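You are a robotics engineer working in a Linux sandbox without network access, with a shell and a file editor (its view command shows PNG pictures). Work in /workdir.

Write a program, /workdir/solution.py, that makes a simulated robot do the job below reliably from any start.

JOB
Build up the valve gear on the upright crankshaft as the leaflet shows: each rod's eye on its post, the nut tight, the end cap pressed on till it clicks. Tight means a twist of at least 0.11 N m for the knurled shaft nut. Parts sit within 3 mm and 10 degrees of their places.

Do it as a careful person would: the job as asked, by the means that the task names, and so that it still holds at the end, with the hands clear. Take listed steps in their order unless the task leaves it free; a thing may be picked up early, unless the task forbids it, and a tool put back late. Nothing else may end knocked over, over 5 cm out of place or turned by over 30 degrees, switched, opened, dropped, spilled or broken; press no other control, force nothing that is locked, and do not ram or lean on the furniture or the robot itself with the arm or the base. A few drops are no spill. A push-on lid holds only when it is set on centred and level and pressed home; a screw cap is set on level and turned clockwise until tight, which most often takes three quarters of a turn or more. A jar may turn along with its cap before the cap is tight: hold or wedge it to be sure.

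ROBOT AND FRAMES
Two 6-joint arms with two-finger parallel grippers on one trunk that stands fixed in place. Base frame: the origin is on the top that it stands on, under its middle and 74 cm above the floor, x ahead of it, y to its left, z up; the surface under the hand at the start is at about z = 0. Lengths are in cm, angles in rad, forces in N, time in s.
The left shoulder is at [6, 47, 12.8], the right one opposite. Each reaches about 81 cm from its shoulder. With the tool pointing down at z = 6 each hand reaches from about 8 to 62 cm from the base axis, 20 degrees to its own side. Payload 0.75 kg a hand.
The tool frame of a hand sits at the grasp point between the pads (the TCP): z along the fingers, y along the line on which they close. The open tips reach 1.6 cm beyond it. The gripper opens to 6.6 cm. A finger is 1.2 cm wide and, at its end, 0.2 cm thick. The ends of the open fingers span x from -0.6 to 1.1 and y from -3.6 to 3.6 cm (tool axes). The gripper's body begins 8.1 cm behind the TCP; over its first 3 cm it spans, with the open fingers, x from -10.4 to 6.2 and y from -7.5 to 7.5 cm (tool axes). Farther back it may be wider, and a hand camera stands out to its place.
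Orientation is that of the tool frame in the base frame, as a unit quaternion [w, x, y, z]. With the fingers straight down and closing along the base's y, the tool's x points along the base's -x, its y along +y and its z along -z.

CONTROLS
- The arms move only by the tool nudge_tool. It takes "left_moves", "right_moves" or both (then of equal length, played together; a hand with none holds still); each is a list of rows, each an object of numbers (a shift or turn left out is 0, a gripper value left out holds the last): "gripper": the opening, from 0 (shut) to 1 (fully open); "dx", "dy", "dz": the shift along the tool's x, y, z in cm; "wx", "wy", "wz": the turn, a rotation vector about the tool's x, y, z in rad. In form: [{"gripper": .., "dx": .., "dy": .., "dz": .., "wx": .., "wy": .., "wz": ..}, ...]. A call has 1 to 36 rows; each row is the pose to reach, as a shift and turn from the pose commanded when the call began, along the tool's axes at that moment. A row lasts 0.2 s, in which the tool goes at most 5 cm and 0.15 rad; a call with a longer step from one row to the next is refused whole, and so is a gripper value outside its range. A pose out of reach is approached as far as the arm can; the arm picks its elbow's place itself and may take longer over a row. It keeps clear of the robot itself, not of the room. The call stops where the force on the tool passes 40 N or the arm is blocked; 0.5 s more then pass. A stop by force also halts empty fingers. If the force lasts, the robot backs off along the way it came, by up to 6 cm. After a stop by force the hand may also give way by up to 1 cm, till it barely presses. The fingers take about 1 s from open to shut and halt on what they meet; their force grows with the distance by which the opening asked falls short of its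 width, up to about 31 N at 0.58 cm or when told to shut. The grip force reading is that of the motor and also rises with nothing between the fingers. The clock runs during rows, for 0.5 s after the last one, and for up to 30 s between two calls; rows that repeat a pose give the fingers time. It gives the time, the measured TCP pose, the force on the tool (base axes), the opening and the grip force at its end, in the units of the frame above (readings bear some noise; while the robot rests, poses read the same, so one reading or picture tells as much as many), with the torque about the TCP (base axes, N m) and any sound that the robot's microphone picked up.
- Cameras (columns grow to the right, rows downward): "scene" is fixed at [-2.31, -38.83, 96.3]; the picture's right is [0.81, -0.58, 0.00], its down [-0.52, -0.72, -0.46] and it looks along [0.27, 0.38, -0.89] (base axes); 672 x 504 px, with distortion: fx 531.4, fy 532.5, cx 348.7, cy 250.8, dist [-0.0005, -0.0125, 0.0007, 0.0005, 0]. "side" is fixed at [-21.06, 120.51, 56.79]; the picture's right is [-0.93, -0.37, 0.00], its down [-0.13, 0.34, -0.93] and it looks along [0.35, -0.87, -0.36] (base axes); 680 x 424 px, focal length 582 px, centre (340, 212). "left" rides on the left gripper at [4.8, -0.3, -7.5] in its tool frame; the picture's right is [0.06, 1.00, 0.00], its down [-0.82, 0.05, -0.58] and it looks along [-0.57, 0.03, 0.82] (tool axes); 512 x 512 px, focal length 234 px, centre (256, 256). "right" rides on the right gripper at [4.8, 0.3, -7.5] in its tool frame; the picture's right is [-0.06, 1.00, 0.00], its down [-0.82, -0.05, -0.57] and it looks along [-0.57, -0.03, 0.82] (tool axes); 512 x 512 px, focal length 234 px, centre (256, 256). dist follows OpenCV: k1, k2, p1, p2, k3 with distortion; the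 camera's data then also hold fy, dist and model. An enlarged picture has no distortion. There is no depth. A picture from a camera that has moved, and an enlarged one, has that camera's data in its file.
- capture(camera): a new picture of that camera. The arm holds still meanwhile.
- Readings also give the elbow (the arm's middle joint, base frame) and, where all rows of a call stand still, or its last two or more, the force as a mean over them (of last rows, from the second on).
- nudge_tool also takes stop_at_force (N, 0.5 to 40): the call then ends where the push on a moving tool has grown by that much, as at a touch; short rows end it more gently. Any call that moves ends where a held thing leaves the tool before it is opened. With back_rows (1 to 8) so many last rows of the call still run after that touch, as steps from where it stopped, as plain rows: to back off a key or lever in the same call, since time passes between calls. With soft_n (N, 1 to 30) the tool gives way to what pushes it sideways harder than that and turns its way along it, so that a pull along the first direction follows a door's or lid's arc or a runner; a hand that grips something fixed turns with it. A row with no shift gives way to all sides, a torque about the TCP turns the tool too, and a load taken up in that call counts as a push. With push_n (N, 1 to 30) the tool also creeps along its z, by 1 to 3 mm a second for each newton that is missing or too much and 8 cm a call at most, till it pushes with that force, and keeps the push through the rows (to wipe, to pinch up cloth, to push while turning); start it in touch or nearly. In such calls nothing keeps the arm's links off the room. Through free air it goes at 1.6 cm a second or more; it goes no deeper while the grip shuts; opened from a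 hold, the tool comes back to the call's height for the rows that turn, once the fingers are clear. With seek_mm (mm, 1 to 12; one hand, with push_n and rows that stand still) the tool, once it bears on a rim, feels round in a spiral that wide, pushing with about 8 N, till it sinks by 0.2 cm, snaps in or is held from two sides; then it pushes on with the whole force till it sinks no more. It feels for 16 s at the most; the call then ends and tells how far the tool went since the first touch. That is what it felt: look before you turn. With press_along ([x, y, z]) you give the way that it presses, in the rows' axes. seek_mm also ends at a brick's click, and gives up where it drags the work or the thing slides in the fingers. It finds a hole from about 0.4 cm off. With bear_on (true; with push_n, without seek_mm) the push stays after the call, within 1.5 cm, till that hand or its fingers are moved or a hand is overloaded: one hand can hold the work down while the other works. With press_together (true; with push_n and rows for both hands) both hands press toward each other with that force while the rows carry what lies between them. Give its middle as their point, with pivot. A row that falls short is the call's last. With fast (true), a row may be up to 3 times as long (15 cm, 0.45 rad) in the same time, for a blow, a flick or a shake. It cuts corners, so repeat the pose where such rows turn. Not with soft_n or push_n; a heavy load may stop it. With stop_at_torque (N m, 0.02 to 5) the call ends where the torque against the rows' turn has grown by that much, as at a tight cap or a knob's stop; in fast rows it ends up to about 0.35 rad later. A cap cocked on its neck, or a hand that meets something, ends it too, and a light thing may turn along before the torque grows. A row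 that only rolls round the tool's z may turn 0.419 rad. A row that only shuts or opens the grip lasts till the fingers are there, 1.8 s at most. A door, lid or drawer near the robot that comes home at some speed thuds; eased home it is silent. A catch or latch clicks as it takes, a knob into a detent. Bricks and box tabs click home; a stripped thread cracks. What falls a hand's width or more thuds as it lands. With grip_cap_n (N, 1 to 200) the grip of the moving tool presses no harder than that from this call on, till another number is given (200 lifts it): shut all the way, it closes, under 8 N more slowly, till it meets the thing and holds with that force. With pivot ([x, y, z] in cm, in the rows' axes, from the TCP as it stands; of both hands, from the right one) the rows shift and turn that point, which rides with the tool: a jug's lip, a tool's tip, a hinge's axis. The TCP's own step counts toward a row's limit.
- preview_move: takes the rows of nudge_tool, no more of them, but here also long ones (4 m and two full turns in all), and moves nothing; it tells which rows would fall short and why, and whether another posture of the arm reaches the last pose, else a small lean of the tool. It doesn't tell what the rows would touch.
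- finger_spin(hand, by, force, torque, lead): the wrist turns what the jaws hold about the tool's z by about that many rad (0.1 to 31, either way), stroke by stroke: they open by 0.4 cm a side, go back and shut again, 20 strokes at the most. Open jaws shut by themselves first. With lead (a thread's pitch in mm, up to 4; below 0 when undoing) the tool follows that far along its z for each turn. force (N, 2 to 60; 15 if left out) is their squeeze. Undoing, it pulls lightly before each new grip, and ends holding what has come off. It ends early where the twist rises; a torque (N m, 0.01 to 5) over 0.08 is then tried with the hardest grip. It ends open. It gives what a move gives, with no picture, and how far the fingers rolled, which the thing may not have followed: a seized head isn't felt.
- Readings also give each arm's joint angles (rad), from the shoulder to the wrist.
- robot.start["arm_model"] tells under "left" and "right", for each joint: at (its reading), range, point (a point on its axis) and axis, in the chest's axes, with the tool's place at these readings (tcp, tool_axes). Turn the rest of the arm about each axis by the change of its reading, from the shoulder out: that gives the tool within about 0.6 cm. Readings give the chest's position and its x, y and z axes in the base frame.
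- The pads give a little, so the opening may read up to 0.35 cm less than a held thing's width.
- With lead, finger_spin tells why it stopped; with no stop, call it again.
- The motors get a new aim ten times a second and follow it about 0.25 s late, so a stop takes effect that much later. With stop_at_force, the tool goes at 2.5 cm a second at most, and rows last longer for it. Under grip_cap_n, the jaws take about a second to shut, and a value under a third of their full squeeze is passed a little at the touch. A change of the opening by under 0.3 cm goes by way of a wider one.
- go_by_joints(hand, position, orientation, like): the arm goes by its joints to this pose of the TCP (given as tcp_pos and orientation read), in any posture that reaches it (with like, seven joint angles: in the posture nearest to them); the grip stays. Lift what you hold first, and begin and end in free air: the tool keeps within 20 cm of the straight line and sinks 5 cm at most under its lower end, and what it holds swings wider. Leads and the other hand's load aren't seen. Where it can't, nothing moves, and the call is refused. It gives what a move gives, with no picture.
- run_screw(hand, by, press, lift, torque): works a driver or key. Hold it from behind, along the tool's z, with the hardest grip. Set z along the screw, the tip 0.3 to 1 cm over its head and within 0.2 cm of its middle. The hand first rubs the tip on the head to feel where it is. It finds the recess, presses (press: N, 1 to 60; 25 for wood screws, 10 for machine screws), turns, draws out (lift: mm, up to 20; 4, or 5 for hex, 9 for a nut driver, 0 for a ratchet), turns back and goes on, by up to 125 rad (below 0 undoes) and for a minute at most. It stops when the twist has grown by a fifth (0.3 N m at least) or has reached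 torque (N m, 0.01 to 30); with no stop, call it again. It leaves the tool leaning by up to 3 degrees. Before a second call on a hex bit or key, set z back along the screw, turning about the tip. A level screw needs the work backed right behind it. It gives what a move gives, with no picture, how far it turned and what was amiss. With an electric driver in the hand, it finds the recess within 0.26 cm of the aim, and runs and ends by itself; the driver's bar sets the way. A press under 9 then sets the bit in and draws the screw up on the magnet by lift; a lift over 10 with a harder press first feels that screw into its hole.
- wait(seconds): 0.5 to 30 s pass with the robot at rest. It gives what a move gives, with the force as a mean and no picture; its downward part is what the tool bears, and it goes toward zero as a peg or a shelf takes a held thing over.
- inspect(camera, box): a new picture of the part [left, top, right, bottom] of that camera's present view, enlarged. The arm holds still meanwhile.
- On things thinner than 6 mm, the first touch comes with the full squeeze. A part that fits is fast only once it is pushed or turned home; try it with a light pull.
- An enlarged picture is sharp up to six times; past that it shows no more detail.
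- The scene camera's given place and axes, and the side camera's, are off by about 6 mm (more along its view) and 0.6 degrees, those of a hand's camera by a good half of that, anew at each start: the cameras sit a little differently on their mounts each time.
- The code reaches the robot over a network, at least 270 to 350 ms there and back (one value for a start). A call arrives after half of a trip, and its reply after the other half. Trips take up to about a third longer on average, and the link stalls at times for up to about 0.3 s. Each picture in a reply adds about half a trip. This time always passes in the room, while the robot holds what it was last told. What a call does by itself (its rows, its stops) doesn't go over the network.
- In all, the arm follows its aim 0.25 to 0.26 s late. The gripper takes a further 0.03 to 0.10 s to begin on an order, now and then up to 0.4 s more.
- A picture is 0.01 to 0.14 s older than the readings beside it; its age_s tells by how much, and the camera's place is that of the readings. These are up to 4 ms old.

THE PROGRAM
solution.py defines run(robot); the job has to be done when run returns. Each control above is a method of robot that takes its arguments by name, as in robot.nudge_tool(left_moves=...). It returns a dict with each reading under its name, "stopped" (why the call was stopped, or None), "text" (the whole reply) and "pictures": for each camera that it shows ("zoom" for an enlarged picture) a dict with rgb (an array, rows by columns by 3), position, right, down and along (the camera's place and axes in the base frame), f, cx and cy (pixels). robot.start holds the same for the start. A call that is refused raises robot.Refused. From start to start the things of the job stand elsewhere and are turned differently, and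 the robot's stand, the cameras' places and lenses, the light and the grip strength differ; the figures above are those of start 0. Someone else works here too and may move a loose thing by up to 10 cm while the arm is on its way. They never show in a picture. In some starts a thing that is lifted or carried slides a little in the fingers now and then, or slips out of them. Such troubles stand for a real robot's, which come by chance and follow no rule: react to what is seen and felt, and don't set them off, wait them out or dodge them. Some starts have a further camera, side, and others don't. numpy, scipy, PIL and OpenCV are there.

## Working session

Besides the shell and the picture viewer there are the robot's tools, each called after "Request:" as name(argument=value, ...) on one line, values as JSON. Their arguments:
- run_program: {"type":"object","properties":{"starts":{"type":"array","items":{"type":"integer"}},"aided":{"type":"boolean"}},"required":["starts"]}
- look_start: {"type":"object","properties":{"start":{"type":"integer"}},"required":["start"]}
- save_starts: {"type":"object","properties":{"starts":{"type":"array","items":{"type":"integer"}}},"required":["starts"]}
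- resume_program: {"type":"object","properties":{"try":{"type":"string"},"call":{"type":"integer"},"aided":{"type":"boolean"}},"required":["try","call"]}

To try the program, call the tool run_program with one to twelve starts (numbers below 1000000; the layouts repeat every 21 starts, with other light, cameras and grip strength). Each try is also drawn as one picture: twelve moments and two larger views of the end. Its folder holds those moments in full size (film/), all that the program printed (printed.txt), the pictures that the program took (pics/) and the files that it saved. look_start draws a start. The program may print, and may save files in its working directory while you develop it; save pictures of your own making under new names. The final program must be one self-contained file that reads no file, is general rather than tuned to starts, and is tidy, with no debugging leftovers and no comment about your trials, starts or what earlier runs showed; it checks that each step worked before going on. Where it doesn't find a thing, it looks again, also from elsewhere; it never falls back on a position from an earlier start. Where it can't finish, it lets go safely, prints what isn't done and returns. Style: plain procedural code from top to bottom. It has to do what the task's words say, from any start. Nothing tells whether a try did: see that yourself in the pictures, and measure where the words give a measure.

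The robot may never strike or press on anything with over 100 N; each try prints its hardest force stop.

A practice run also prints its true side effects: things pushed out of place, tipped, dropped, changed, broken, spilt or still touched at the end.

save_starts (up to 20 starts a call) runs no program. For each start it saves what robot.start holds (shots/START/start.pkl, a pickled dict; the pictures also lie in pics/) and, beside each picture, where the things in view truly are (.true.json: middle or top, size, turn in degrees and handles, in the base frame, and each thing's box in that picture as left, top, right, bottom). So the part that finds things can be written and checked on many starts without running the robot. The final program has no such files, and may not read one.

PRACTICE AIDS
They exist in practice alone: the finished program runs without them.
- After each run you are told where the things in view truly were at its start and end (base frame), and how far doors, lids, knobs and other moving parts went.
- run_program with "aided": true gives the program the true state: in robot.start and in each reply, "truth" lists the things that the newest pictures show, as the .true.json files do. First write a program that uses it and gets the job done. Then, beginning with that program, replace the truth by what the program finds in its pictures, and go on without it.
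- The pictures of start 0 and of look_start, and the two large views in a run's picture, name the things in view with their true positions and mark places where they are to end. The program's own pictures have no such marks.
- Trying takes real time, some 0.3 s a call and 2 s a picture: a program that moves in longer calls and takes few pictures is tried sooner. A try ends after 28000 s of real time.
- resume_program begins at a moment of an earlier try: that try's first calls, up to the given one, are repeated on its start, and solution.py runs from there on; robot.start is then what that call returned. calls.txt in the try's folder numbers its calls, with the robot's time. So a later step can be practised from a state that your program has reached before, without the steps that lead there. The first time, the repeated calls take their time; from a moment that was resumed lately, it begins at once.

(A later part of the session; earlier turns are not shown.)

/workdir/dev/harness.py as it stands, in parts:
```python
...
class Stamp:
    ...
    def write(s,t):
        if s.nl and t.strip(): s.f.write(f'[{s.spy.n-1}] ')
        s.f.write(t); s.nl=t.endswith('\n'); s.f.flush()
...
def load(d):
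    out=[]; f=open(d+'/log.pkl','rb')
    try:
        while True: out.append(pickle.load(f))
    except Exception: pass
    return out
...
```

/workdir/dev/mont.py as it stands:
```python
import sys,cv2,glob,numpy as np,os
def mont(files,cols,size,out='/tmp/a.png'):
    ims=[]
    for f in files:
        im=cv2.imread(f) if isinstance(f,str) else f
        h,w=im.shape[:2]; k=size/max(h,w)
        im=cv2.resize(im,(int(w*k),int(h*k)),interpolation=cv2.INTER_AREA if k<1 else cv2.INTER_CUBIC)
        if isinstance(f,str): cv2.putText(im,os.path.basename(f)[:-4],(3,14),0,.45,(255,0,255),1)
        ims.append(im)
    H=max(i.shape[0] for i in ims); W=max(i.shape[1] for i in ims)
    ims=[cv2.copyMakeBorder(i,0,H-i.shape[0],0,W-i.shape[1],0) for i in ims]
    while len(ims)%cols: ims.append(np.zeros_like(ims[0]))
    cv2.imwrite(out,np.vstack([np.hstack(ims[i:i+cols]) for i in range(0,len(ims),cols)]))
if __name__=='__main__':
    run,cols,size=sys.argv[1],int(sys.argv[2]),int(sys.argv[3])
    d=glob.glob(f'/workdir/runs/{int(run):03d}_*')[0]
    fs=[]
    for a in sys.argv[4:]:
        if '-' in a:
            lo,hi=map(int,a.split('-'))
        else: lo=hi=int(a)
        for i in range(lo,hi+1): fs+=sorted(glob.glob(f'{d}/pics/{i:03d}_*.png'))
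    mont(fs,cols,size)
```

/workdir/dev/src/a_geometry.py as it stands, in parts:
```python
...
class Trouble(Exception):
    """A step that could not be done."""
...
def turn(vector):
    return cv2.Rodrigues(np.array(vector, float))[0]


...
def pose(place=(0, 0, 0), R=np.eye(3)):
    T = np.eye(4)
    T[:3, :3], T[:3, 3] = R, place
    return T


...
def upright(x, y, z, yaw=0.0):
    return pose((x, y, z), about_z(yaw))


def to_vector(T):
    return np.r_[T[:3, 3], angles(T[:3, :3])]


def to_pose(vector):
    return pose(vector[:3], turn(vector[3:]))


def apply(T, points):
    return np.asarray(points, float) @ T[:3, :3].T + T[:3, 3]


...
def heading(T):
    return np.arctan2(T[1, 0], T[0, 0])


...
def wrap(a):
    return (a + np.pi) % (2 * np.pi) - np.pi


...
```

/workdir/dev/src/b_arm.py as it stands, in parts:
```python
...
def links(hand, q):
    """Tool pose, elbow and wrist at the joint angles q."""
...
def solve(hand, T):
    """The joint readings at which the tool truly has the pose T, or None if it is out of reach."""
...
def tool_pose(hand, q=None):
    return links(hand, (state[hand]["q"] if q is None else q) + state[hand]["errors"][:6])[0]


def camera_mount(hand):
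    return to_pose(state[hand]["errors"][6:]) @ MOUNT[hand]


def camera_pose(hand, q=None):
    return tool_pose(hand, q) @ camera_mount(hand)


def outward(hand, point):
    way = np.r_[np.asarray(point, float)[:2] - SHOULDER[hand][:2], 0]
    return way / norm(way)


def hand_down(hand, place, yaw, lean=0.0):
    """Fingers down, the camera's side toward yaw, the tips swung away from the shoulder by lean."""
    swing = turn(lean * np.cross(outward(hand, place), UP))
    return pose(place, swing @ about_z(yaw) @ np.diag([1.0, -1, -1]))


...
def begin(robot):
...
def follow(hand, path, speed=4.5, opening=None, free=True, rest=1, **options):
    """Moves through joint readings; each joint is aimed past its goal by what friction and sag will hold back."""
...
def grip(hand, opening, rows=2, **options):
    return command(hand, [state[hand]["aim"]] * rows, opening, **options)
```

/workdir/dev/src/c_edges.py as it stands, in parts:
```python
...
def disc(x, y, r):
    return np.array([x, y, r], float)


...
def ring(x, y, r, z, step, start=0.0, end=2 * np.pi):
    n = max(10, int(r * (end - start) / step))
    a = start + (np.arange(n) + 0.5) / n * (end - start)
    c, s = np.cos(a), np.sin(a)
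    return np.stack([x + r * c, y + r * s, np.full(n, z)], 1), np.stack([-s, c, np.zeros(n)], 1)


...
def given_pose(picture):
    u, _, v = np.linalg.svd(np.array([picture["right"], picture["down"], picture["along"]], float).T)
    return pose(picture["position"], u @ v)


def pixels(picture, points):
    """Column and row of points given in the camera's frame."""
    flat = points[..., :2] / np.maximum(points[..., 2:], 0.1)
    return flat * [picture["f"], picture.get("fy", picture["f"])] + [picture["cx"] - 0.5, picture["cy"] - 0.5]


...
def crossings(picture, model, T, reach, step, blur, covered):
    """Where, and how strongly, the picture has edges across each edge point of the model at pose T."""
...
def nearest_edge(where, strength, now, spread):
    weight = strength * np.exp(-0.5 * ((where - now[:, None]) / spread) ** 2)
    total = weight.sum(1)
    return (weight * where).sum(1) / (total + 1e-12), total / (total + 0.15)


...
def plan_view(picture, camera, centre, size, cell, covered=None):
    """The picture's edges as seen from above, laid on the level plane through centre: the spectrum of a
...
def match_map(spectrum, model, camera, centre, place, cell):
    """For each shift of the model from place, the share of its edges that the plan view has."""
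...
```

```bash
cd /workdir/dev/src && cat > d_models.py <<'E'

# ---------------------------------------------------------------- the stand and the parts
# The stand's frame: on the table under the shaft, x toward the back post, y toward the left post.

SHAFT_RADIUS, SHAFT_FLAT, SHAFT_FOOT, SHOULDER_TOP, STUD_RADIUS, STUD_TOP = 0.596, 0.458, 7.9, 17.07, 0.395, 19.7
POSTS = {"left": (0, 7.62, 9.32), "right": (0, -7.62, 10.53), "back": (6.22, 0, 12.86)}
PIN_LENGTH = 1.21
PLATE = {"solids": [(box(-4.8, 7.8, -9.5, 9.5), 0, 1.2, "t"), (disc(0, 0, 1.95), 1.2, 2.0, "b")], "marks": []}


def bare_stand():
    half = np.arccos(SHAFT_FLAT / SHAFT_RADIUS)
    a = np.pi + np.linspace(half, 2 * np.pi - half, 30)
    solids = [(box(-4.8, 7.8, -9.5, 9.5), 0, 1.2, "tb"), (disc(0, 0, 2.3), 1.2, 7.6, ""),
              (SHAFT_RADIUS * np.c_[np.cos(a), np.sin(a)], SHAFT_FOOT, SHOULDER_TOP, "s"),
              (disc(0, 0, STUD_RADIUS), SHOULDER_TOP, STUD_TOP - 0.08, "s")]
    marks = [(0, 0, SHAFT_RADIUS, SHOULDER_TOP, a[0], a[-1]), (0, 0, 0.3, STUD_TOP),
             ((-SHAFT_FLAT, -0.36, SHOULDER_TOP), (-SHAFT_FLAT, 0.36, SHOULDER_TOP))]
    for x, y, top in POSTS.values():
        solids += [(disc(x, y, 0.54), 1.2, top, "ts"), (disc(x, y, 0.24), top, top + PIN_LENGTH - 0.11, "s")]
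        marks.append((x, y, 0.125, top + PIN_LENGTH))
    return {"solids": solids, "marks": marks}

E
cat > ../build.py <<'E'
"""Joins the source pieces into dev/core.py."""
import glob,os
d=os.path.dirname(os.path.abspath(__file__))
open(d+'/core.py','w').write(''.join(open(f).read() for f in sorted(glob.glob(d+'/src/*.py'))).rstrip()+'\n')
E
cat > ../dv.py <<'E'
"""Development drawing helpers."""
from core import *
import pickle,json,glob,time,os,sys
from mont import mont
np.set_printoptions(precision=3,suppress=True,linewidth=200)
def draw(pic,model,T,step=0.1,covered=None,k=1,im=None,col=None):
    im=cv2.resize(pic['rgb'][:,:,::-1],None,fx=k,fy=k,interpolation=cv2.INTER_CUBIC).copy() if im is None else im
    c=crossings(pic,model,T,3,step,0.7,covered)
    if c is not None:
        P,u,n,off,g=c; o,w=nearest_edge(off,g,np.zeros(len(P)),0.8)
        for a,ww in zip(u,w): cv2.circle(im,tuple(int(v) for v in (((a+.5)*k-.5)*16)),14,col or ((0,255,0) if ww>.5 else (255,0,255)),-1,cv2.LINE_AA,4)
    return im
def label(im,t,y=14,col=(255,0,255)):
    cv2.putText(im,t,(3,y),0,.5,col,1,cv2.LINE_AA); return im
def shot(n):
    r=pickle.load(open(f'/workdir/shots/{n}/start.pkl','rb')); th={}
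    for f in glob.glob(f'/workdir/shots/{n}/pics/*.true.json'):
        for t in json.load(open(f))['things']: th[(t['name'],tuple(t['centre']))]=t
    return r,list(th.values())
class Fake:
    def __init__(s,r): s.start=r
E
cd .. && python3 build.py && cat > /tmp/t1.py <<'E'
import sys; sys.path.insert(0,'/workdir/dev')
from dv import *
def fingers(hand):
    M=camera_mount(hand); w=state[hand]['width']/2
    def covered(seen):
        eye=M[:3,3]; ray=apply(M,seen)-eye
        out=np.zeros(len(seen),bool)
        for x in (-0.6,0.3,1.2,2.2):
            t=(x-eye[0])/np.minimum(ray[:,0],-1e-6); p=eye+t[:,None]*ray
            out|=(t<1.02)&(p[:,2]<TIP+0.5-2.0*max(x-0.6,0)-(x>2)*0.5)&((abs(p[:,1])>w-0.5+0.08*(TIP-p[:,2]))|(p[:,2]<-5.5))
        return out
    return covered
def find_stand(picture,camera,covered):
    centre=np.array([30,0,1.2]); cell=0.4; size=160
    F=plan_view(picture,camera,centre,size,cell,covered)
    k=fft.fftfreq(size); F=F*np.exp(-2*(np.pi*0.7)**2*(k[:,None]**2+k**2)).astype(np.float32)
    best=[]
    for yaw in np.radians(np.arange(-180,180,4)):
        m=match_map(F,PLATE,camera,centre,upright(30,0,0,yaw),cell)
        i,j=np.unravel_index(m.argmax(),m.shape); best.append((m.max(),30+(j-size//2)*cell,(i-size//2)*cell,yaw))
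    best.sort(reverse=True); out=[]
    for b in best[:4]:
        T=inv(camera)@upright(b[1],b[2],0,b[3])
        T,s,_=fit([picture],PLATE,T,8,0.3,(1,1,1,.06,.06,.06),covered,1.5)
        T,s,_=fit([picture],bare_stand(),T,5,0.2,(.5,.5,.5,.04,.04,.04),covered)
        out.append((s,b[0],T))
    return max(out,key=lambda o:o[0])
ims=[]
for n in list(range(23))+[42]:
    r,th=shot(n); begin(Fake(r)); S=[t for t in th if 'stand' in t['name']][0]['centre']; t0=time.time(); txt=''
    for c in ('left','right','scene'):
        p=r['pictures'][c]; cov=fingers(c) if c in HANDS else None; C=given_pose(p)
        s,m,T=find_stand(p,C,cov); W=C@T
        txt+=f' | {c[0]} {s:.2f} {m:.2f} {W[0,3]-S[0]+1.5:5.1f} {W[1,3]-S[1]:5.1f} {np.degrees(heading(W)):4.0f}'
        if n in(4,10,11,14): ims.append(draw(p,bare_stand(),T,0.3,cov))
    print(n,S[:2],txt,'%.1f'%(time.time()-t0))
mont(ims,6,330)
E
python3 /tmp/t1.py
```

```text
0 [30.5, 9.5]  | l 0.78 0.50   1.0  -0.7   -1 | r 0.85 0.48   0.6   0.4   -0 | s 0.83 0.64   0.0   0.9    0 0.8
1 [30.5, 4.5]  | l 0.84 0.52   0.4   0.9   -4 | r 0.84 0.54   0.0  -1.3    3 | s 0.80 0.68   0.5  -0.0    0 0.8
2 [30.5, 9.5]  | l 0.81 0.69   0.7  -0.4   -2 | r 0.85 0.55   0.4  -0.4   -2 | s 0.82 0.61   0.3  -1.0   -0 0.6
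3 [30.5, 9.5]  | l 0.83 0.56   0.6   0.4   -3 | r 0.57 0.35  26.3 -32.2  -86 | s 0.69 0.45   0.9  -0.7   -0 0.7
4 [30.5, -0.5]  | l 0.84 0.65   0.4  -1.7    2 | r 0.84 0.50  -1.4   1.1   -4 | s 0.80 0.61   0.3   0.4   -0 0.7
5 [30.5, 9.5]  | l 0.83 0.66   1.6  -0.1    1 | r 0.82 0.67   0.0  -0.8    4 | s 0.83 0.62  -0.8  -1.0   -0 0.8
6 [30.5, 4.5]  | l 0.81 0.59  -1.7  -0.4   -4 | r 0.84 0.62   2.7  -1.8   -3 | s 0.83 0.48   0.9  -0.0    0 0.7
7 [30.5, 9.5]  | l 0.82 0.55  -1.5  -1.5   -0 | r 0.82 0.49  -0.4   0.3   -1 | s 0.78 0.70   0.8   0.7    0 0.6
8 [30.5, 9.5]  | l 0.83 0.59   0.3  -0.4   -0 | r 0.83 0.46   1.4   1.0   -3 | s 0.82 0.58   0.8  -1.1   -0 0.6
9 [30.5, 9.5]  | l 0.84 0.43   0.1  -0.4    3 | r 0.85 0.50  -0.3   0.1    2 | s 0.83 0.72   0.3   0.8   -0 0.6
10 [30.5, -10.5]  | l 0.85 0.51   1.2  -1.5    2 | r 0.81 0.59   1.9  -0.8   -1 | s 0.83 0.59   0.2  -0.3   -0 0.7
11 [25.5, 9.5]  | l 0.84 0.58   0.4  -0.1   -2 | r 0.54 0.38  31.1 -28.2 -175 | s 0.82 0.65  -0.3  -0.3   -0 0.7
12 [30.5, 9.5]  | l 0.82 0.60   0.6   0.5    4 | r 0.84 0.44   0.9  -0.6    0 | s 0.78 0.56  -0.1   1.9   -0 0.9
13 [30.5, 9.5]  | l 0.83 0.53  -2.9  -0.8    4 | r 0.81 0.53   2.8  -1.2   -3 | s 0.82 0.61   1.6  -0.4    0 0.9
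14 [30.5, -0.5]  | l 0.84 0.52  -1.1  -0.8    1 | r 0.83 0.71   0.4  -0.9    0 | s 0.81 0.69  -0.0   0.2   -0 0.9
15 [30.5, 9.5]  | l 0.81 0.60   0.7   0.1    1 | r 0.81 0.42   1.0   2.0    0 | s 0.79 0.60  -0.5  -1.4   -0 0.9
16 [30.5, 9.5]  | l 0.82 0.68   1.1  -0.4    1 | r 0.62 0.43  28.1 -21.2 -179 | s 0.79 0.59  -0.8   0.4   -1 0.9
17 [30.5, 9.5]  | l 0.85 0.60   0.0   1.2   -2 | r 0.82 0.65  -0.6  -1.4   -1 | s 0.82 0.69   0.3   1.7   -0 0.9
18 [30.5, 9.5]  | l 0.80 0.70   0.5   1.4   -1 | r 0.85 0.53   1.2  -0.6   -0 | s 0.75 0.62   0.8  -0.8    1 0.8
19 [30.5, 9.5]  | l 0.82 0.49  -1.3   0.9   -0 | r 0.85 0.48   0.8  -0.3    3 | s 0.74 0.52  -0.2   1.5    0 0.8
20 [30.5, 9.5]  | l 0.78 0.61   0.4   1.2    1 | r 0.54 0.44  24.4 -30.5   -4 | s 0.84 0.60  -0.0  -0.7    0 0.9
21 [30.5, 9.5]  | l 0.83 0.56   1.2  -0.8   -1 | r 0.84 0.57   1.7   0.4   -1 | s 0.83 0.72   0.5   0.1    0 0.9
22 [30.5, 4.5]  | l 0.82 0.72   0.6   0.5   -4 | r 0.79 0.66  -0.1  -0.9    3 | s 0.81 0.62   0.9  -0.5    0 0.9
42 [30.5, 9.5]  | l 0.85 0.48   0.8  -1.2   -1 | r 0.86 0.39   0.0   1.3   -0 | s 0.52 0.47   8.4  18.8   88 0.8
```

```bash
cd /workdir/dev/src && cat > e_travel.py <<'E'

# ---------------------------------------------------------------- keeping clear of things

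TRAVEL_HEIGHT = 25.0


def grid(xs, ys, zs):
    return np.stack(np.meshgrid(xs, ys, zs), -1).reshape(-1, 3)


HAND_BODY = np.vstack([grid([-2.2, 0.2, 2.7], np.linspace(-7.5, 7.5, 11), [-8.1, -11]),
                       grid([4.2, 6.2], [-1.5, 0, 1.5], [-6.8, -9.5]),
                       grid([-4, -6, -8.2, -10.4], [-2.6, -0.9, 0.9, 2.6], [-10, -14]),
                       grid([-3.5, 0, 3.5], [-3.5, 0, 3.5], [-14, -17, -20, -23])])


def finger_points(opening):
    points = grid([-0.4, 0.9], [0, 0.5, 1], [TIP, 0.8, -0.2, -1.5, -3, -4.5, -6, -7.5])
    back = TIP - points[:, 2]
    points[:, 0] += np.sign(points[:, 0]) * 0.1 * back
    points[:, 1] = opening / 2 + 0.1 * back + points[:, 1] * (0.25 + 0.33 * back)
    return np.vstack([points, points * [1, -1, 1]])


def arm_points(hand, q, opening):
    T, elbow, wrist = links(hand, q + state[hand]["errors"][:6])
    forearm = wrist + np.outer(np.linspace(0, 1, 12), elbow - wrist) - 3.5 * UP
    own = [HAND_BODY, finger_points(opening), state[hand].get("load", np.zeros((0, 3)))]
    return np.vstack([apply(T, np.vstack(own)), forearm])


def pillars():
    """Upright cylinders (x, y, radius, top) round the stand and the robot's mast and feet."""
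    local = [(0, 0, 0.9, STUD_TOP + 0.6), (0, 0, 3.0, SHOULDER_TOP + 0.4)]
    for x, y, top in POSTS.values():
        local += [(x * k, y * k, 0.9, top + PIN_LENGTH) for k in (0.5, 0.75, 1)]
    local = np.array(local)
    local[:, :2] = apply(state["stand"], np.c_[local[:, :2], local[:, 3]])[:, :2]
    return np.vstack([local, [(0, 0, 3.0, 100), (0, 0, 5.5, 6), (6, 47, 7.0, 12), (6, -47, 7.0, 12)]])


def clearance(hand, q, opening=FULL_OPENING):
    """How far the arm stays from the stand, the mast, the leaflet's row at the back and the walls at the sides."""
    points, around = arm_points(hand, q, opening), pillars()
    beside = norm(points[:, None, :2] - around[:, :2], axis=2) - around[:, 2]
    above = points[:, 2:] - around[:, 3]
    gaps = np.where((beside > 0) & (above > 0), np.hypot(beside, above), np.maximum(beside, above))
    behind = np.maximum(state["back"] + 0.25 * points[:, 2] - points[:, 0], points[:, 1] - state["stand"][1, 3] - 6)
    elbow_out = 30 * np.sin(-q[1]) * np.sin(q[0])
    return min(gaps.min(), behind.min(), points[:, 1].min() + 53, 6.0 - elbow_out)


def height(hand, q):
    return arm_points(hand, q, FULL_OPENING)[:, 2].min()


def raised(hand, q, radius=None):
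    """The posture at travel height over q's place, or drawn in to a radius; it leans as far as reach demands."""
    place = tool_pose(hand, q)[:3, 3]
    way = outward(hand, place)
    radius = radius or np.clip((place - SHOULDER[hand]) @ way, 28, 55)
    place = np.r_[(SHOULDER[hand] + radius * way)[:2], max(place[2], TRAVEL_HEIGHT)]
    for lean in np.arange(0, 1.3, 0.1):
        high = solve(hand, hand_down(hand, place, np.arctan2(-way[1], -way[0]), lean))
        if high is not None and high[2] > JOINT_LOW[2] + 0.15:
            return np.r_[high[:5], q[5]]
    return q


def joint_path(corners):
    path = []
    for a, b in zip(corners, corners[1:]):
        count = int(np.ceil(max((abs(b - a) * [1.4, 1.4, 1.1, 1, 1, 0.8]).max() / 0.12, 1)))
        path += [a + (b - a) * (i + 1) / count for i in range(count)]
    return path


def route(hand, start, goal):
    """A joint path that keeps clear of things: direct, by way of travel height, or drawn in as well."""
    opening = state[hand]["width"]
    need = min(2.0, clearance(hand, start, opening) - 0.1, clearance(hand, goal, opening) - 0.1)
    floor = min(5.0, height(hand, start) - 0.3, height(hand, goal) - 0.3)
    up, over = raised(hand, start), raised(hand, goal)
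    near = [raised(hand, start, 30), raised(hand, goal, 30)]
    for via in ([], [up], [over], [up, over], [near[0], over], [up, near[1]], near, [up, *near, over]):
        path = joint_path([start, *via, goal])
        halves = [(a + b) / 2 for a, b in zip([start] + path, path)]
        if all(clearance(hand, q, opening) >= need and height(hand, q) >= floor for q in path + halves):
            return path
    return None


def travel(hand, q, opening=None):
    path = route(hand, state[hand]["q"], q)
    if path is None:
        raise Trouble("no clear way for the %s arm" % hand)
    return follow(hand, path, opening=opening)


def park(hand):
    travel(hand, solve(hand, hand_down(hand, (30, 36 * SIDE[hand], TRAVEL_HEIGHT), np.pi)))

E
cat > f_calibrate.py <<'E'

# ---------------------------------------------------------------- looking, and learning the arms' errors

def behind_fingers(hand):
    """A test of which points in the hand camera's frame the fingers hide."""
    mount, half = camera_mount(hand), state[hand]["width"] / 2

    def covered(seen):
        ray = apply(mount, seen) - mount[:3, 3]
        out = np.zeros(len(seen), bool)
        for x, reach in ((-0.6, TIP + 0.3), (0.3, TIP + 0.3), (1.0, TIP + 0.1), (2.0, -3.0)):
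            t = (x - mount[0, 3]) / np.minimum(ray[:, 0], -1e-6)
            p = mount[:3, 3] + t[:, None] * ray
            out |= (t < 1.02) & (p[:, 2] < reach) & ((abs(p[:, 1]) > half - 0.25 + 0.08 * (TIP - p[:, 2])) | (p[:, 2] < -5.5))
        return out
    return covered


def photograph(hand, points=None, margin=1.15):
    """A picture by the hand's camera, enlarged on these points of the room if any are given."""
    if points is None:
        return state["robot"].capture(camera=hand)["pictures"][hand]
    at = pixels(state["robot"].start["pictures"][hand], apply(inv(camera_pose(hand)), points))
    half = float(np.clip(np.ptp(at, axis=0).max() / 2 * margin, 43, 255))
    x, y = np.clip((at.min(0) + at.max(0)) / 2, half, 511 - half).tolist()
    return state["robot"].inspect(camera=hand, box=[x - half, y - half, x + half, y + half])["pictures"]["zoom"]


def around(centre, radius, low=0.0, high=0.0):
    return np.vstack([ring(centre[0], centre[1], radius, centre[2] + z, 10)[0] for z in (low, high)])


def viewpoint(hand, target, distance, lean, roll, sway=0.0, ahead=0.2):
    """Joint readings that put target at a distance from the camera, in the clear part of its picture."""
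    way = outward(hand, target)
    R = turn(sway * way) @ hand_down(hand, target, np.arctan2(-way[1], -way[0]) + roll, lean)[:3, :3]
    return solve(hand, pose(target - R @ (MOUNT[hand][:3, 3] + distance * np.array([-np.sin(ahead), 0, np.cos(ahead)])), R))


def search_stand(picture, camera, covered):
    """The best match for the stand in a picture: its score and its pose in the room."""
    centre, size, cell = np.array([30, 0, 1.2]), 160, 0.4
    k = fft.fftfreq(size).astype(np.float32) ** 2
    spectrum = plan_view(picture, camera, centre, size, cell, covered) * np.exp(-10 * (k[:, None] + k))
    guesses = []
    for yaw in np.radians(np.arange(-180, 180, 4)):
        scores = match_map(spectrum, PLATE, camera, centre, upright(*centre[:2], 0, yaw), cell)
        row, column = np.unravel_index(scores.argmax(), scores.shape)
        guesses.append((scores.max(), *(centre[:2] + (np.array([column, row]) - size // 2) * cell), 0, yaw))
    found = []
    for guess in sorted(guesses, reverse=True)[:4]:
        T = fit([picture], PLATE, inv(camera) @ upright(*guess[1:]), 8, 0.3, (1, 1, 1, 0.06, 0.06, 0.06), covered, 1.5)[0]
        T, score, _ = fit([picture], bare_stand(), T, 5, 0.2, (0.5, 0.5, 0.5, 0.04, 0.04, 0.04), covered)
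        found.append((score, camera @ T))
    return max(found, key=lambda f: f[0])


def adjust():
    """Least squares for the joints' zero errors, the cameras' seats and the stand's place, from all sightings."""
    spread = np.r_[np.tile([0.035] * 6 + [0.35] * 3 + [0.006] * 3, 2), 100, 100, 100]
    x = np.r_[state["left"]["errors"], state["right"]["errors"], state["stand"][:2, 3], heading(state["stand"])]

    def misfit(x, hand, q, seen):
        errors = x[12 * HANDS.index(hand):][:12]
        camera = to_pose(errors[6:]) @ MOUNT[hand]
        if q is None:
            return to_vector(inv(seen) @ inv(camera))
        return to_vector(inv(seen) @ inv(links(hand, q + errors[:6])[0] @ camera) @ upright(x[24], x[25], 0, x[26]))

    for _ in range(3):
        H, pull = np.diag(spread ** -2.0), -x * spread ** -2.0
        for hand, q, seen, weight in state["sightings"]:
            r, J = misfit(x, hand, q, seen), np.zeros((6, 27))
            for i in [*range(12 * HANDS.index(hand), 12 * HANDS.index(hand) + 12), 24, 25, 26]:
                J[:, i] = (misfit(x + 1e-5 * np.eye(27)[i], hand, q, seen) - r) / 1e-5
            H, pull = H + J.T @ weight @ J, pull - J.T @ weight @ r
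        x = x + np.linalg.solve(H, pull)
    state["left"]["errors"], state["right"]["errors"], state["stand"] = x[:12], x[12:24], upright(x[24], x[25], 0, x[26])


def sight_stand(hand, first):
    """Fits the stand in a new picture and notes the sighting."""
    corners = apply(state["stand"], np.vstack([grid([-4.8, 7.8], [-9.5, 9.5], [0]), [(0, 0, STUD_TOP)],
                                               [(x, y, top + PIN_LENGTH) for x, y, top in POSTS.values()]]))
    picture, camera, covered = photograph(hand, None if first else corners, 1.3), camera_pose(hand), behind_fingers(hand)
    for T in (None if first else state["stand"], None):
        T = inv(camera) @ (search_stand(picture, camera, covered)[1] if T is None else T)
        T = fit([picture], PLATE, T, 16, 0.3, (1, 1, 1, 0.04, 0.04, 0.04), covered, 1.5)[0]
        T, score, doubt = fit([picture], bare_stand(), T, 6, 0.15, (0.5, 0.5, 0.5, 0.04, 0.04, 0.04), covered)
        print('sight',hand,round(score,2),to_vector(inv(state["stand"])@camera@T))
        if score > 0.68 and norm((camera @ T - state["stand"])[:3, 3]) < 7:
            state["sightings"].append((hand, state[hand]["q"], T, inv(doubt + np.diag([0.06] * 3 + [0.002] * 3) ** 2)))
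            adjust()
            return True
    return False


def calibrate(hand, wanted):
    """Views the stand from several sides, which shows how far the arm's readings are off."""
    target, count = apply(state["stand"], (0, 0, 5)), 0
    views = [(31, 0.45, 0, 0), (30, 0.3, 1.4, 0), (27, 0.9, 0, 0), (30, 0.3, -1.4, 0.25), (30, 0, -2.6, 0),
             (30, 0.1, 2.6, -0.2), (33, 0.7, 0.7, 0), (33, 0.8, -0.7, 0.2), (38, 0.8, 0, -0.2), (36, 0.6, 0, 0)]
    for distance, lean, roll, sway in views:
        options = [viewpoint(hand, target, distance, lean + more, roll, sway) for more in (0, 0.15, 0.3, 0.45)]
        options = [q for q in options if q is not None and clearance(hand, q) > (2.5 if count else 4)]
        if options and count < wanted:
            travel(hand, options[0])
            count += sight_stand(hand, count == 0)
    if count < 2:
        raise Trouble("the %s hand's camera does not make out the stand" % hand)


def find_stand():
    pictures = state["robot"].start["pictures"]
    found = [search_stand(pictures[hand], camera_pose(hand), behind_fingers(hand)) for hand in HANDS]
    found.append(search_stand(pictures["scene"], given_pose(pictures["scene"]), None))
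    score, T = max(found, key=lambda f: f[0])
    state.update(stand=upright(T[0, 3], T[1, 3], 0, heading(T)), sightings=[], back=51.5)

E
cd .. && python3 build.py && cat > /workdir/solution.py <<'E'
import sys; sys.path.insert(0,'/workdir/dev')
import core, harness, pickle
from core import *
def spy_follow():
    f0=core.follow; rec=[]
    def f(hand,path,*a,**k):
        q0=state[hand]['q'].copy(); r=f0(hand,path,*a,**k); A=state[hand]
        rec.append((hand,q0,path[-1],A['aim'].copy(),A['q'].copy(),A['way'].copy(),r)); pickle.dump(rec,open('moves.pkl','wb'))
        if r: print('STOP',r)
        e=(tool_pose(hand)-tool_pose(hand,path[-1]))[:3,3]
        if norm(e)>1: print('far off',e,state['reply']['text'][:300])
        return r
    core.follow=f
def main(robot):
    spy_follow()
    begin(robot); find_stand(); S=state['stand'][:3,3]
    main_='left' if S[1]>0 else 'right'; other='right' if main_=='left' else 'left'
    truth=robot.start['truth']
    park(main_); calibrate(other,4); park(other); calibrate(main_,6)
    print(state['left']['errors'],state['right']['errors'],state['stand'][:3,3],heading(state['stand']))
    seen={(t['name'],tuple(t['centre'])):t for t in truth}
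    shots=[]
    def note(h,p,what): shots.append(dict(hand=h,pic=p,cam=camera_pose(h),what=what,q=state[h]['q'],errors=state[h]['errors'],width=state[h]['width']))
    for h in (main_,other):
        park(h)
        for t in robot.wait(seconds=0.5)['truth']: seen[(t['name'],tuple(t['centre']))]=t
        for w in (6.6,2.0):
            grip(h,w,6); T=tool_pose(h)
            note(h,photograph(h),'fingers'); note(h,photograph(h,apply(T,grid([0],[-w/2-1,w/2+1],[1.6,0]))),'fingers')
        grip(h,6.6,5)
        for t in seen.values():
            if any(k in t['name'] for k in('stand','tray')) or t['size'][0]>10: continue
            c=np.array(t['centre']); 
            if (c[1]>0)!=(h=='left'): continue
            for lean,roll in ((0,0),(0.1,1.7),(0.6,0)):
                opts=[viewpoint(h,c,13 if t['size'][0]<6 else 15,lean+m,roll*k,0,0.3) for m in (0,.2,.4,-.3) for k in(1,-1)]
                opts=[q for q in opts if q is not None and clearance(h,q)>2 and height(h,q)>3.2]
                if not opts: print('no view',t['name'],c,lean); continue
                try: travel(h,opts[0])
                except Trouble as e: print(e,t['name'],c); continue
                note(h,photograph(h,around(c,t['size'][0]/2+0.3,-.6,.6)),t)
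        park(h)
    for s in shots: s['pic']={k:v for k,v in s['pic'].items() if isinstance(k,str)}
    pickle.dump(shots,open('shots.pkl','wb'))
def run(robot): harness.wrap(main,robot)
E
cat > /tmp/t2.py <<'E'
import sys; sys.path.insert(0,'/workdir/dev')
from dv import *
for n in (0,4,10,11):
    r,th=shot(n); begin(Fake(r)); find_stand(); target=apply(state['stand'],(0,0,5))
    for hand in HANDS:
        q=solve(hand, hand_down(hand, (30, 36 * SIDE[hand], TRAVEL_HEIGHT), np.pi)); t0=time.time()
        print(n,hand,'park',q,clearance(hand,q),len(route(hand,state[hand]['q'],q)),time.time()-t0)
        views = [(31, 0.45, 0, 0), (30, 0.3, 1.4, 0), (27, 0.9, 0, 0), (30, 0.3, -1.4, 0.25), (30, 0, -2.6, 0),
             (30, 0.1, 2.6, -0.2), (33, 0.7, 0.7, 0), (33, 0.8, -0.7, 0.2), (38, 0.8, 0, -0.2), (36, 0.6, 0, 0)]
        print([[None if q is None else round(float(clearance(hand,q)),1) for q in [viewpoint(hand, target, d, lean + more, roll, sway) for more in (0, 0.15, 0.3, 0.45)]] for d,lean,roll,sway in views])
E
python3 /tmp/t2.py
```

```text
0 left park [ 0.43  -0.314  1.825 -0.     1.63   0.43 ] 2.144404557463021 6 0.011832475662231445
[[-3.6, -7.7, -11.1, -13.6], [1.9, -3.0, -7.3, -11.0], [-10.3, None, None, None], [3.0, -2.4, -7.2, -11.4], [5.6, 5.6, 3.3, -1.5], [5.6, 5.5, 1.4, -1.9], [-12.0, -15.7, -19.0, None], [-15.8, -19.3, -21.5, None], [1.7, 7.1, 1.5, None], [-10.2, -13.8, -16.2, -14.5]]
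0 right park [ 0.43  -0.314  1.825  0.     1.63   0.43 ] 2.144404557463021 7 0.012730121612548828
[[9.9, 6.4, 2.7, 0.6], [5.7, 6.8, 8.0, 4.2], [None, None, None, None], [6.0, 7.3, 8.1, 4.7], [None, None, 5.7, 6.9], [None, None, 7.4, 8.6], [2.6, -0.4, None, None], [1.1, -0.7, None, None], [-4.2, -7.0, None, None], [3.0, -1.4, -4.3, None]]
4 left park [ 0.43  -0.314  1.825 -0.     1.63   0.43 ] 2.144404557463021 9 0.015686750411987305
[[1.9, -2.7, -6.2, -8.7], [5.7, 2.9, -1.7, -5.4], [None, None, None, None], [4.7, 4.2, -0.8, -4.8], [None, 5.6, 5.8, 4.3], [5.6, 6.5, 6.3, 2.0], [-6.8, -10.2, None, None], [-9.3, -12.1, None, None], [-6.0, -6.5, -5.4, None], [-5.8, -10.0, -13.2, -15.1]]
4 right park [ 0.43  -0.314  1.825  0.     1.63   0.43 ] 2.144404557463021 6 0.011211872100830078
[[2.7, -1.9, -5.5, -7.9], [5.7, 4.3, -0.2, -3.8], [None, None, None, None], [6.0, 4.9, 1.1, -1.9], [None, 5.4, 5.7, 4.8], [5.5, 6.3, 7.7, 2.2], [-5.3, -8.3, None, None], [-5.4, -7.4, None, None], [-12.7, -16.1, -18.0, None], [-5.1, -9.3, -12.5, None]]
10 left park [ 0.43  -0.314  1.825 -0.     1.63   0.43 ] 2.144404557463021 11 0.0185086727142334
[[9.9, 8.3, 4.5, 2.4], [None, 7.0, 8.6, 5.7], [None, None, None, None], [None, 5.8, 4.1, 4.7], [None, None, None, 6.9], [None, None, 7.6, 8.8], [4.1, 1.1, None, None], [2.3, 0.2, None, None], [-0.6, -2.7, None, None], [4.8, 0.4, -2.4, None]]
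10 right park [ 0.43  -0.314  1.825  0.     1.63   0.43 ] 2.144404557463021 6 0.011588811874389648
[[-4.5, -8.4, -11.7, -14.1], [1.5, -2.9, -6.7, -9.6], [-11.1, None, None, None], [2.9, -0.2, -2.3, -3.6], [5.6, 5.4, 1.9, -2.9], [5.5, 4.3, -1.2, -6.2], [-10.3, -12.0, -10.8, None], [-4.3, -1.6, 0.8, None], [-18.0, -11.2, None, None], [-10.6, -14.0, -15.8, None]]
11 left park [ 0.43  -0.314  1.825 -0.     1.63   0.43 ] 2.144404557463021 6 0.011683225631713867
[[-6.0, -10.3, -13.9, -16.6], [-0.2, -5.3, -9.8, -13.8], [-13.4, None, None, None], [1.0, -4.5, -9.3, -13.5], [5.6, 5.6, 1.3, -3.8], [5.6, 3.8, -0.5, -4.0], [-14.7, -18.5, -22.1, None], [-17.7, -20.1, -17.0, None], [3.5, 6.5, None, None], [-12.7, -16.4, -18.2, None]]
11 right park [ 0.43  -0.314  1.825  0.     1.63   0.43 ] 2.144404557463021 6 0.011430740356445312
[[9.2, 4.2, 0.5, -1.8], [5.7, 6.8, 5.8, 2.0], [None, None, None, None], [6.0, 7.3, 6.2, 2.8], [None, None, 5.7, 6.9], [None, 3.6, 4.7, 4.5], [0.4, -2.8, None, None], [-1.1, -3.0, None, None], [-6.5, -9.4, None, None], [0.7, -3.8, -6.8, None]]
```

```bash
cd /workdir/dev && python3 - <<'E'
s=open('src/f_calibrate.py').read()
a=s.index('def calibrate'); b=s.index('def find_stand')
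s=s[:a]+'''def calibrate(hand, wanted):
    """Views the stand in postures that differ widely, which shows how far the arm's readings are off."""
    target, tried, count = apply(state["stand"], (0, 0, 5)), [], 0
    for _ in range(wanted + 4):
        views = [viewpoint(hand, target, distance, lean, roll, sway) for distance in (26, 31)
                 for lean in (-0.15, 0.1, 0.35, 0.6) for roll in (-2.4, -1.2, 0, 1.2, 2.4) for sway in (-0.25, 0, 0.25)]
        views = [q for q in views if q is not None and clearance(hand, q) > (3 if count else 5)]
        if count:
            q = max(views, key=lambda q: min(norm((q - old) * [2, 2, 2, 1.5, 1.5, 0.6]) for old in tried))
        else:
            q = sorted(views, key=lambda q: norm(q - state[hand]["q"]))[min(3 * len(tried), len(views) - 1)]
        travel(hand, q)
        tried.append(q)
        count += sight_stand(hand, count == 0)
        if count == wanted:
            return
    if count < 2:
        raise Trouble("the %s hand's camera does not make out the stand" % hand)


'''+s[b:]
open('src/f_calibrate.py','w').write(s)
E
python3 build.py
```

```text
(no output)
```

Request:
run_program(starts=[0,5,10], aided=true)

```text
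start 0: the program ran to its end; ended at 213 s after 71 calls; force stops 0; side effects: none; picture: runs/008_start0/film.png
truly, at the start (base frame, cm): bronze bearing bush middle [20.5, 36.0, 0.6], turned -38.0 degrees; bright eccentric sheave middle [44.0, 5.9, 0.6], turned 143.0 degrees; bronze strap rod middle [56.6, 24.0, 0.5], turned 31.0 degrees; black eccentric sheave middle [26.9, 26.6, 1.0], turned -104.0 degrees; bronze strap rod middle [34.8, 42.4, 0.9], turned -96.0 degrees; flanged steel collar middle [47.2, 15.3, 0.6], turned 73.0 degrees; brass pump sheave middle [47.4, -31.8, 0.6], turned 73.0 degrees; green pump rod middle [42.0, 39.4, 0.9], turned -90.0 degrees; flanged steel collar middle [13.4, -2.5, 0.6], turned 62.0 degrees; solid flywheel middle [17.7, -25.8, 0.7], turned -89.0 degrees; black drive coupling middle [49.0, -0.4, 0.5], turned 126.0 degrees; knurled shaft nut middle [25.4, -10.0, 1.0], turned -91.0 degrees; domed end cap middle [39.9, -17.4, 1.2], turned -143.0 degrees; crankshaft stand middle [30.5, 9.5, 9.8], turned -90.0 degrees; shallow grey tray middle [35.0, -16.5, 0.7], turned -90.0 degrees; shallow red tray middle [35.0, 35.5, 0.7], turned -90.0 degrees
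truly, at the end (base frame, cm): bronze bearing bush middle [20.5, 36.0, 0.6], turned -38.0 degrees; bright eccentric sheave middle [44.0, 5.9, 0.6], turned 143.0 degrees; bronze strap rod middle [56.6, 24.0, 0.5], turned 31.0 degrees; black eccentric sheave middle [26.9, 26.6, 1.0], turned -104.0 degrees; bronze strap rod middle [34.8, 42.4, 0.9], turned -96.0 degrees; flanged steel collar middle [47.2, 15.3, 0.6], turned 73.0 degrees; brass pump sheave middle [47.4, -31.8, 0.6], turned 73.0 degrees; green pump rod middle [42.0, 39.4, 0.9], turned -90.0 degrees; flanged steel collar middle [13.4, -2.5, 0.6], turned 62.0 degrees; solid flywheel middle [17.7, -25.8, 0.7], turned -89.0 degrees; black drive coupling middle [49.0, -0.4, 0.5], turned 126.0 degrees; knurled shaft nut middle [25.4, -10.0, 1.0], turned -91.0 degrees; domed end cap middle [39.9, -17.4, 1.2], turned -143.0 degrees; shallow red tray middle [35.0, 35.5, 0.7], turned -90.0 degrees; blue sock middle [40.0, 56.9, 0.3], its own corners (two of the hem, then the upper outer ends) [[21.9, 61.3, 0.6], [39.4, 48.5, 0.2], [59.4, 58.4, 0.3], [55.7, 65.0, 0.6]], the middle of its top edge [37.2, 58.1, 0.2], 100% lying open; yellow duster middle [56.2, 42.4, 1.9], its own corners [[65.4, 48.7, 1.5], [64.7, 38.0, 0.3], [45.4, 36.5, 0.6], [60.3, 52.4, 1.5]], 30% lying open
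CRASH  call last):
  File "/workdir/dev/harness.py", line 26, in wrap
    try: fn(spy)
         ~~^^^^^
  File "solution.py", line 32, in main
    if any(k in t['name'] for k in('stand','tray')) or t['size'][0]>10: continue
                                                       ~^^^^^^^^
KeyError: 'size'
wall 264 cpu 4

start 5: the program ran to its end; ended at 212 s after 70 calls; force stops 0; side effects: none; picture: runs/008_start5/film.png
truly, at the start (base frame, cm): bronze bearing bush middle [42.7, 19.6, 0.6], turned 87.0 degrees; bright eccentric sheave middle [56.3, 20.1, 0.6], turned 88.0 degrees; bronze strap rod middle [27.8, 34.9, 0.9], turned 80.0 degrees; black eccentric sheave middle [18.0, 24.6, 0.6], turned 141.0 degrees; bronze strap rod middle [35.0, 38.7, 0.9], turned -90.0 degrees; flanged steel collar middle [17.2, -21.3, 0.6], turned -116.0 degrees; brass pump sheave middle [46.3, 5.6, 0.6], turned 74.0 degrees; green pump rod middle [42.0, 39.4, 0.9], turned -90.0 degrees; flanged steel collar middle [36.9, -30.6, 0.6], turned -76.0 degrees; solid flywheel middle [44.8, 13.5, 0.7], turned 174.0 degrees; black drive coupling middle [43.4, -19.5, 0.9], turned -11.0 degrees; knurled shaft nut middle [18.8, -35.4, 0.6], turned 1.0 degrees; domed end cap middle [25.4, -21.8, 1.2], turned -160.0 degrees; shallow red tray middle [35.0, 35.5, 0.7], turned -90.0 degrees; shallow grey tray middle [35.0, -16.5, 0.7], turned -90.0 degrees; crankshaft stand middle [30.5, 9.5, 9.8], turned -90.0 degrees
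truly, at the end (base frame, cm): bronze bearing bush middle [42.7, 19.6, 0.6], turned 87.0 degrees; bright eccentric sheave middle [56.3, 20.1, 0.6], turned 88.0 degrees; bronze strap rod middle [27.8, 34.9, 0.9], turned 80.0 degrees; black eccentric sheave middle [18.0, 24.6, 0.6], turned 141.0 degrees; bronze strap rod middle [35.0, 38.7, 0.9], turned -90.0 degrees; flanged steel collar middle [17.2, -21.3, 0.6], turned -116.0 degrees; brass pump sheave middle [46.3, 5.6, 0.6], turned 74.0 degrees; green pump rod middle [42.0, 39.4, 0.9], turned -90.0 degrees; flanged steel collar middle [36.9, -30.6, 0.6], turned -76.0 degrees; solid flywheel middle [44.8, 13.5, 0.7], turned 174.0 degrees; black drive coupling middle [43.4, -19.5, 0.9], turned -11.0 degrees; knurled shaft nut middle [18.8, -35.4, 0.6], turned 1.0 degrees; domed end cap middle [25.4, -21.8, 1.2], turned -160.0 degrees; crankshaft stand middle [30.5, 9.5, 9.8], turned -90.0 degrees; shallow red tray middle [35.0, 35.5, 0.7], turned -90.0 degrees; valve gear leaflet middle [61.8, -11.1, 13.3], turned -87.0 degrees
CRASH  call last):
  File "/workdir/dev/harness.py", line 26, in wrap
    try: fn(spy)
         ~~^^^^^
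  File "solution.py", line 32, in main
    if any(k in t['name'] for k in('stand','tray')) or t['size'][0]>10: continue
                                                       ~^^^^^^^^
KeyError: 'size'
wall 267 cpu 5

start 10: the program ran to its end; ended at 187 s after 60 calls; force stops 0; side effects: none; picture: runs/008_start10/film.png
truly, at the start (base frame, cm): bronze bearing bush middle [39.7, 23.6, 1.0], turned -35.0 degrees; bright eccentric sheave middle [42.4, 13.6, 1.1], turned 6.0 degrees; bronze strap rod middle [34.3, 14.8, 0.9], turned 57.0 degrees; black eccentric sheave middle [37.3, 5.7, 1.0], turned -40.0 degrees; bronze strap rod middle [13.0, 5.8, 0.5], turned -68.0 degrees; flanged steel collar middle [39.6, -30.3, 1.0], turned -92.0 degrees; brass pump sheave middle [19.0, -5.6, 0.6], turned -66.0 degrees; green pump rod middle [14.4, 22.0, 0.5], turned 157.0 degrees; flanged steel collar middle [34.2, -30.7, 1.0], turned 91.0 degrees; solid flywheel middle [7.5, -23.6, 0.7], turned -36.0 degrees; black drive coupling middle [44.9, -12.3, 0.5], turned 96.0 degrees; knurled shaft nut middle [41.6, -36.2, 1.0], turned -153.0 degrees; domed end cap middle [20.5, -21.1, 0.8], turned 82.0 degrees; shallow red tray middle [35.0, 15.5, 0.7], turned -90.0 degrees; crankshaft stand middle [30.5, -10.5, 9.8], turned -90.0 degrees; yellow duster middle [56.2, 22.4, 1.9], its own corners [[65.4, 28.7, 1.5], [64.7, 18.0, 0.3], [45.4, 16.5, 0.5], [60.3, 32.4, 1.5]], 30% lying open
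truly, at the end (base frame, cm): bronze bearing bush middle [39.7, 23.6, 1.0], turned -35.0 degrees; bright eccentric sheave middle [42.4, 13.6, 1.1], turned 6.0 degrees; bronze strap rod middle [34.3, 14.8, 0.9], turned 57.0 degrees; black eccentric sheave middle [37.3, 5.7, 1.0], turned -40.0 degrees; bronze strap rod middle [13.0, 5.8, 0.5], turned -68.0 degrees; flanged steel collar middle [39.6, -30.3, 1.0], turned -92.0 degrees; brass pump sheave middle [19.0, -5.6, 0.6], turned -66.0 degrees; green pump rod middle [14.4, 22.0, 0.5], turned 157.0 degrees; flanged steel collar middle [34.2, -30.7, 1.0], turned 91.0 degrees; solid flywheel middle [7.5, -23.6, 0.7], turned -36.0 degrees; black drive coupling middle [44.9, -12.3, 0.5], turned 96.0 degrees; knurled shaft nut middle [41.6, -36.2, 1.0], turned -153.0 degrees; domed end cap middle [20.5, -21.1, 0.8], turned 82.0 degrees; crankshaft stand middle [30.5, -10.5, 9.8], turned -90.0 degrees; shallow grey tray middle [35.3, -37.6, 0.7], turned -88.0 degrees; blue sock middle [40.0, 36.9, 0.3], its own corners (two of the hem, then the upper outer ends) [[21.9, 41.3, 0.6], [39.4, 28.5, 0.2], [59.4, 38.4, 0.3], [55.7, 45.0, 0.6]], the middle of its top edge [37.2, 38.1, 0.2], 100% lying open
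CRASH  call last):
  File "/workdir/dev/harness.py", line 26, in wrap
    try: fn(spy)
         ~~^^^^^
  File "solution.py", line 32, in main
    if any(k in t['name'] for k in('stand','tray')) or t['size'][0]>10: continue
                                                       ~^^^^^^^^
KeyError: 'size'
wall 217 cpu 5
```

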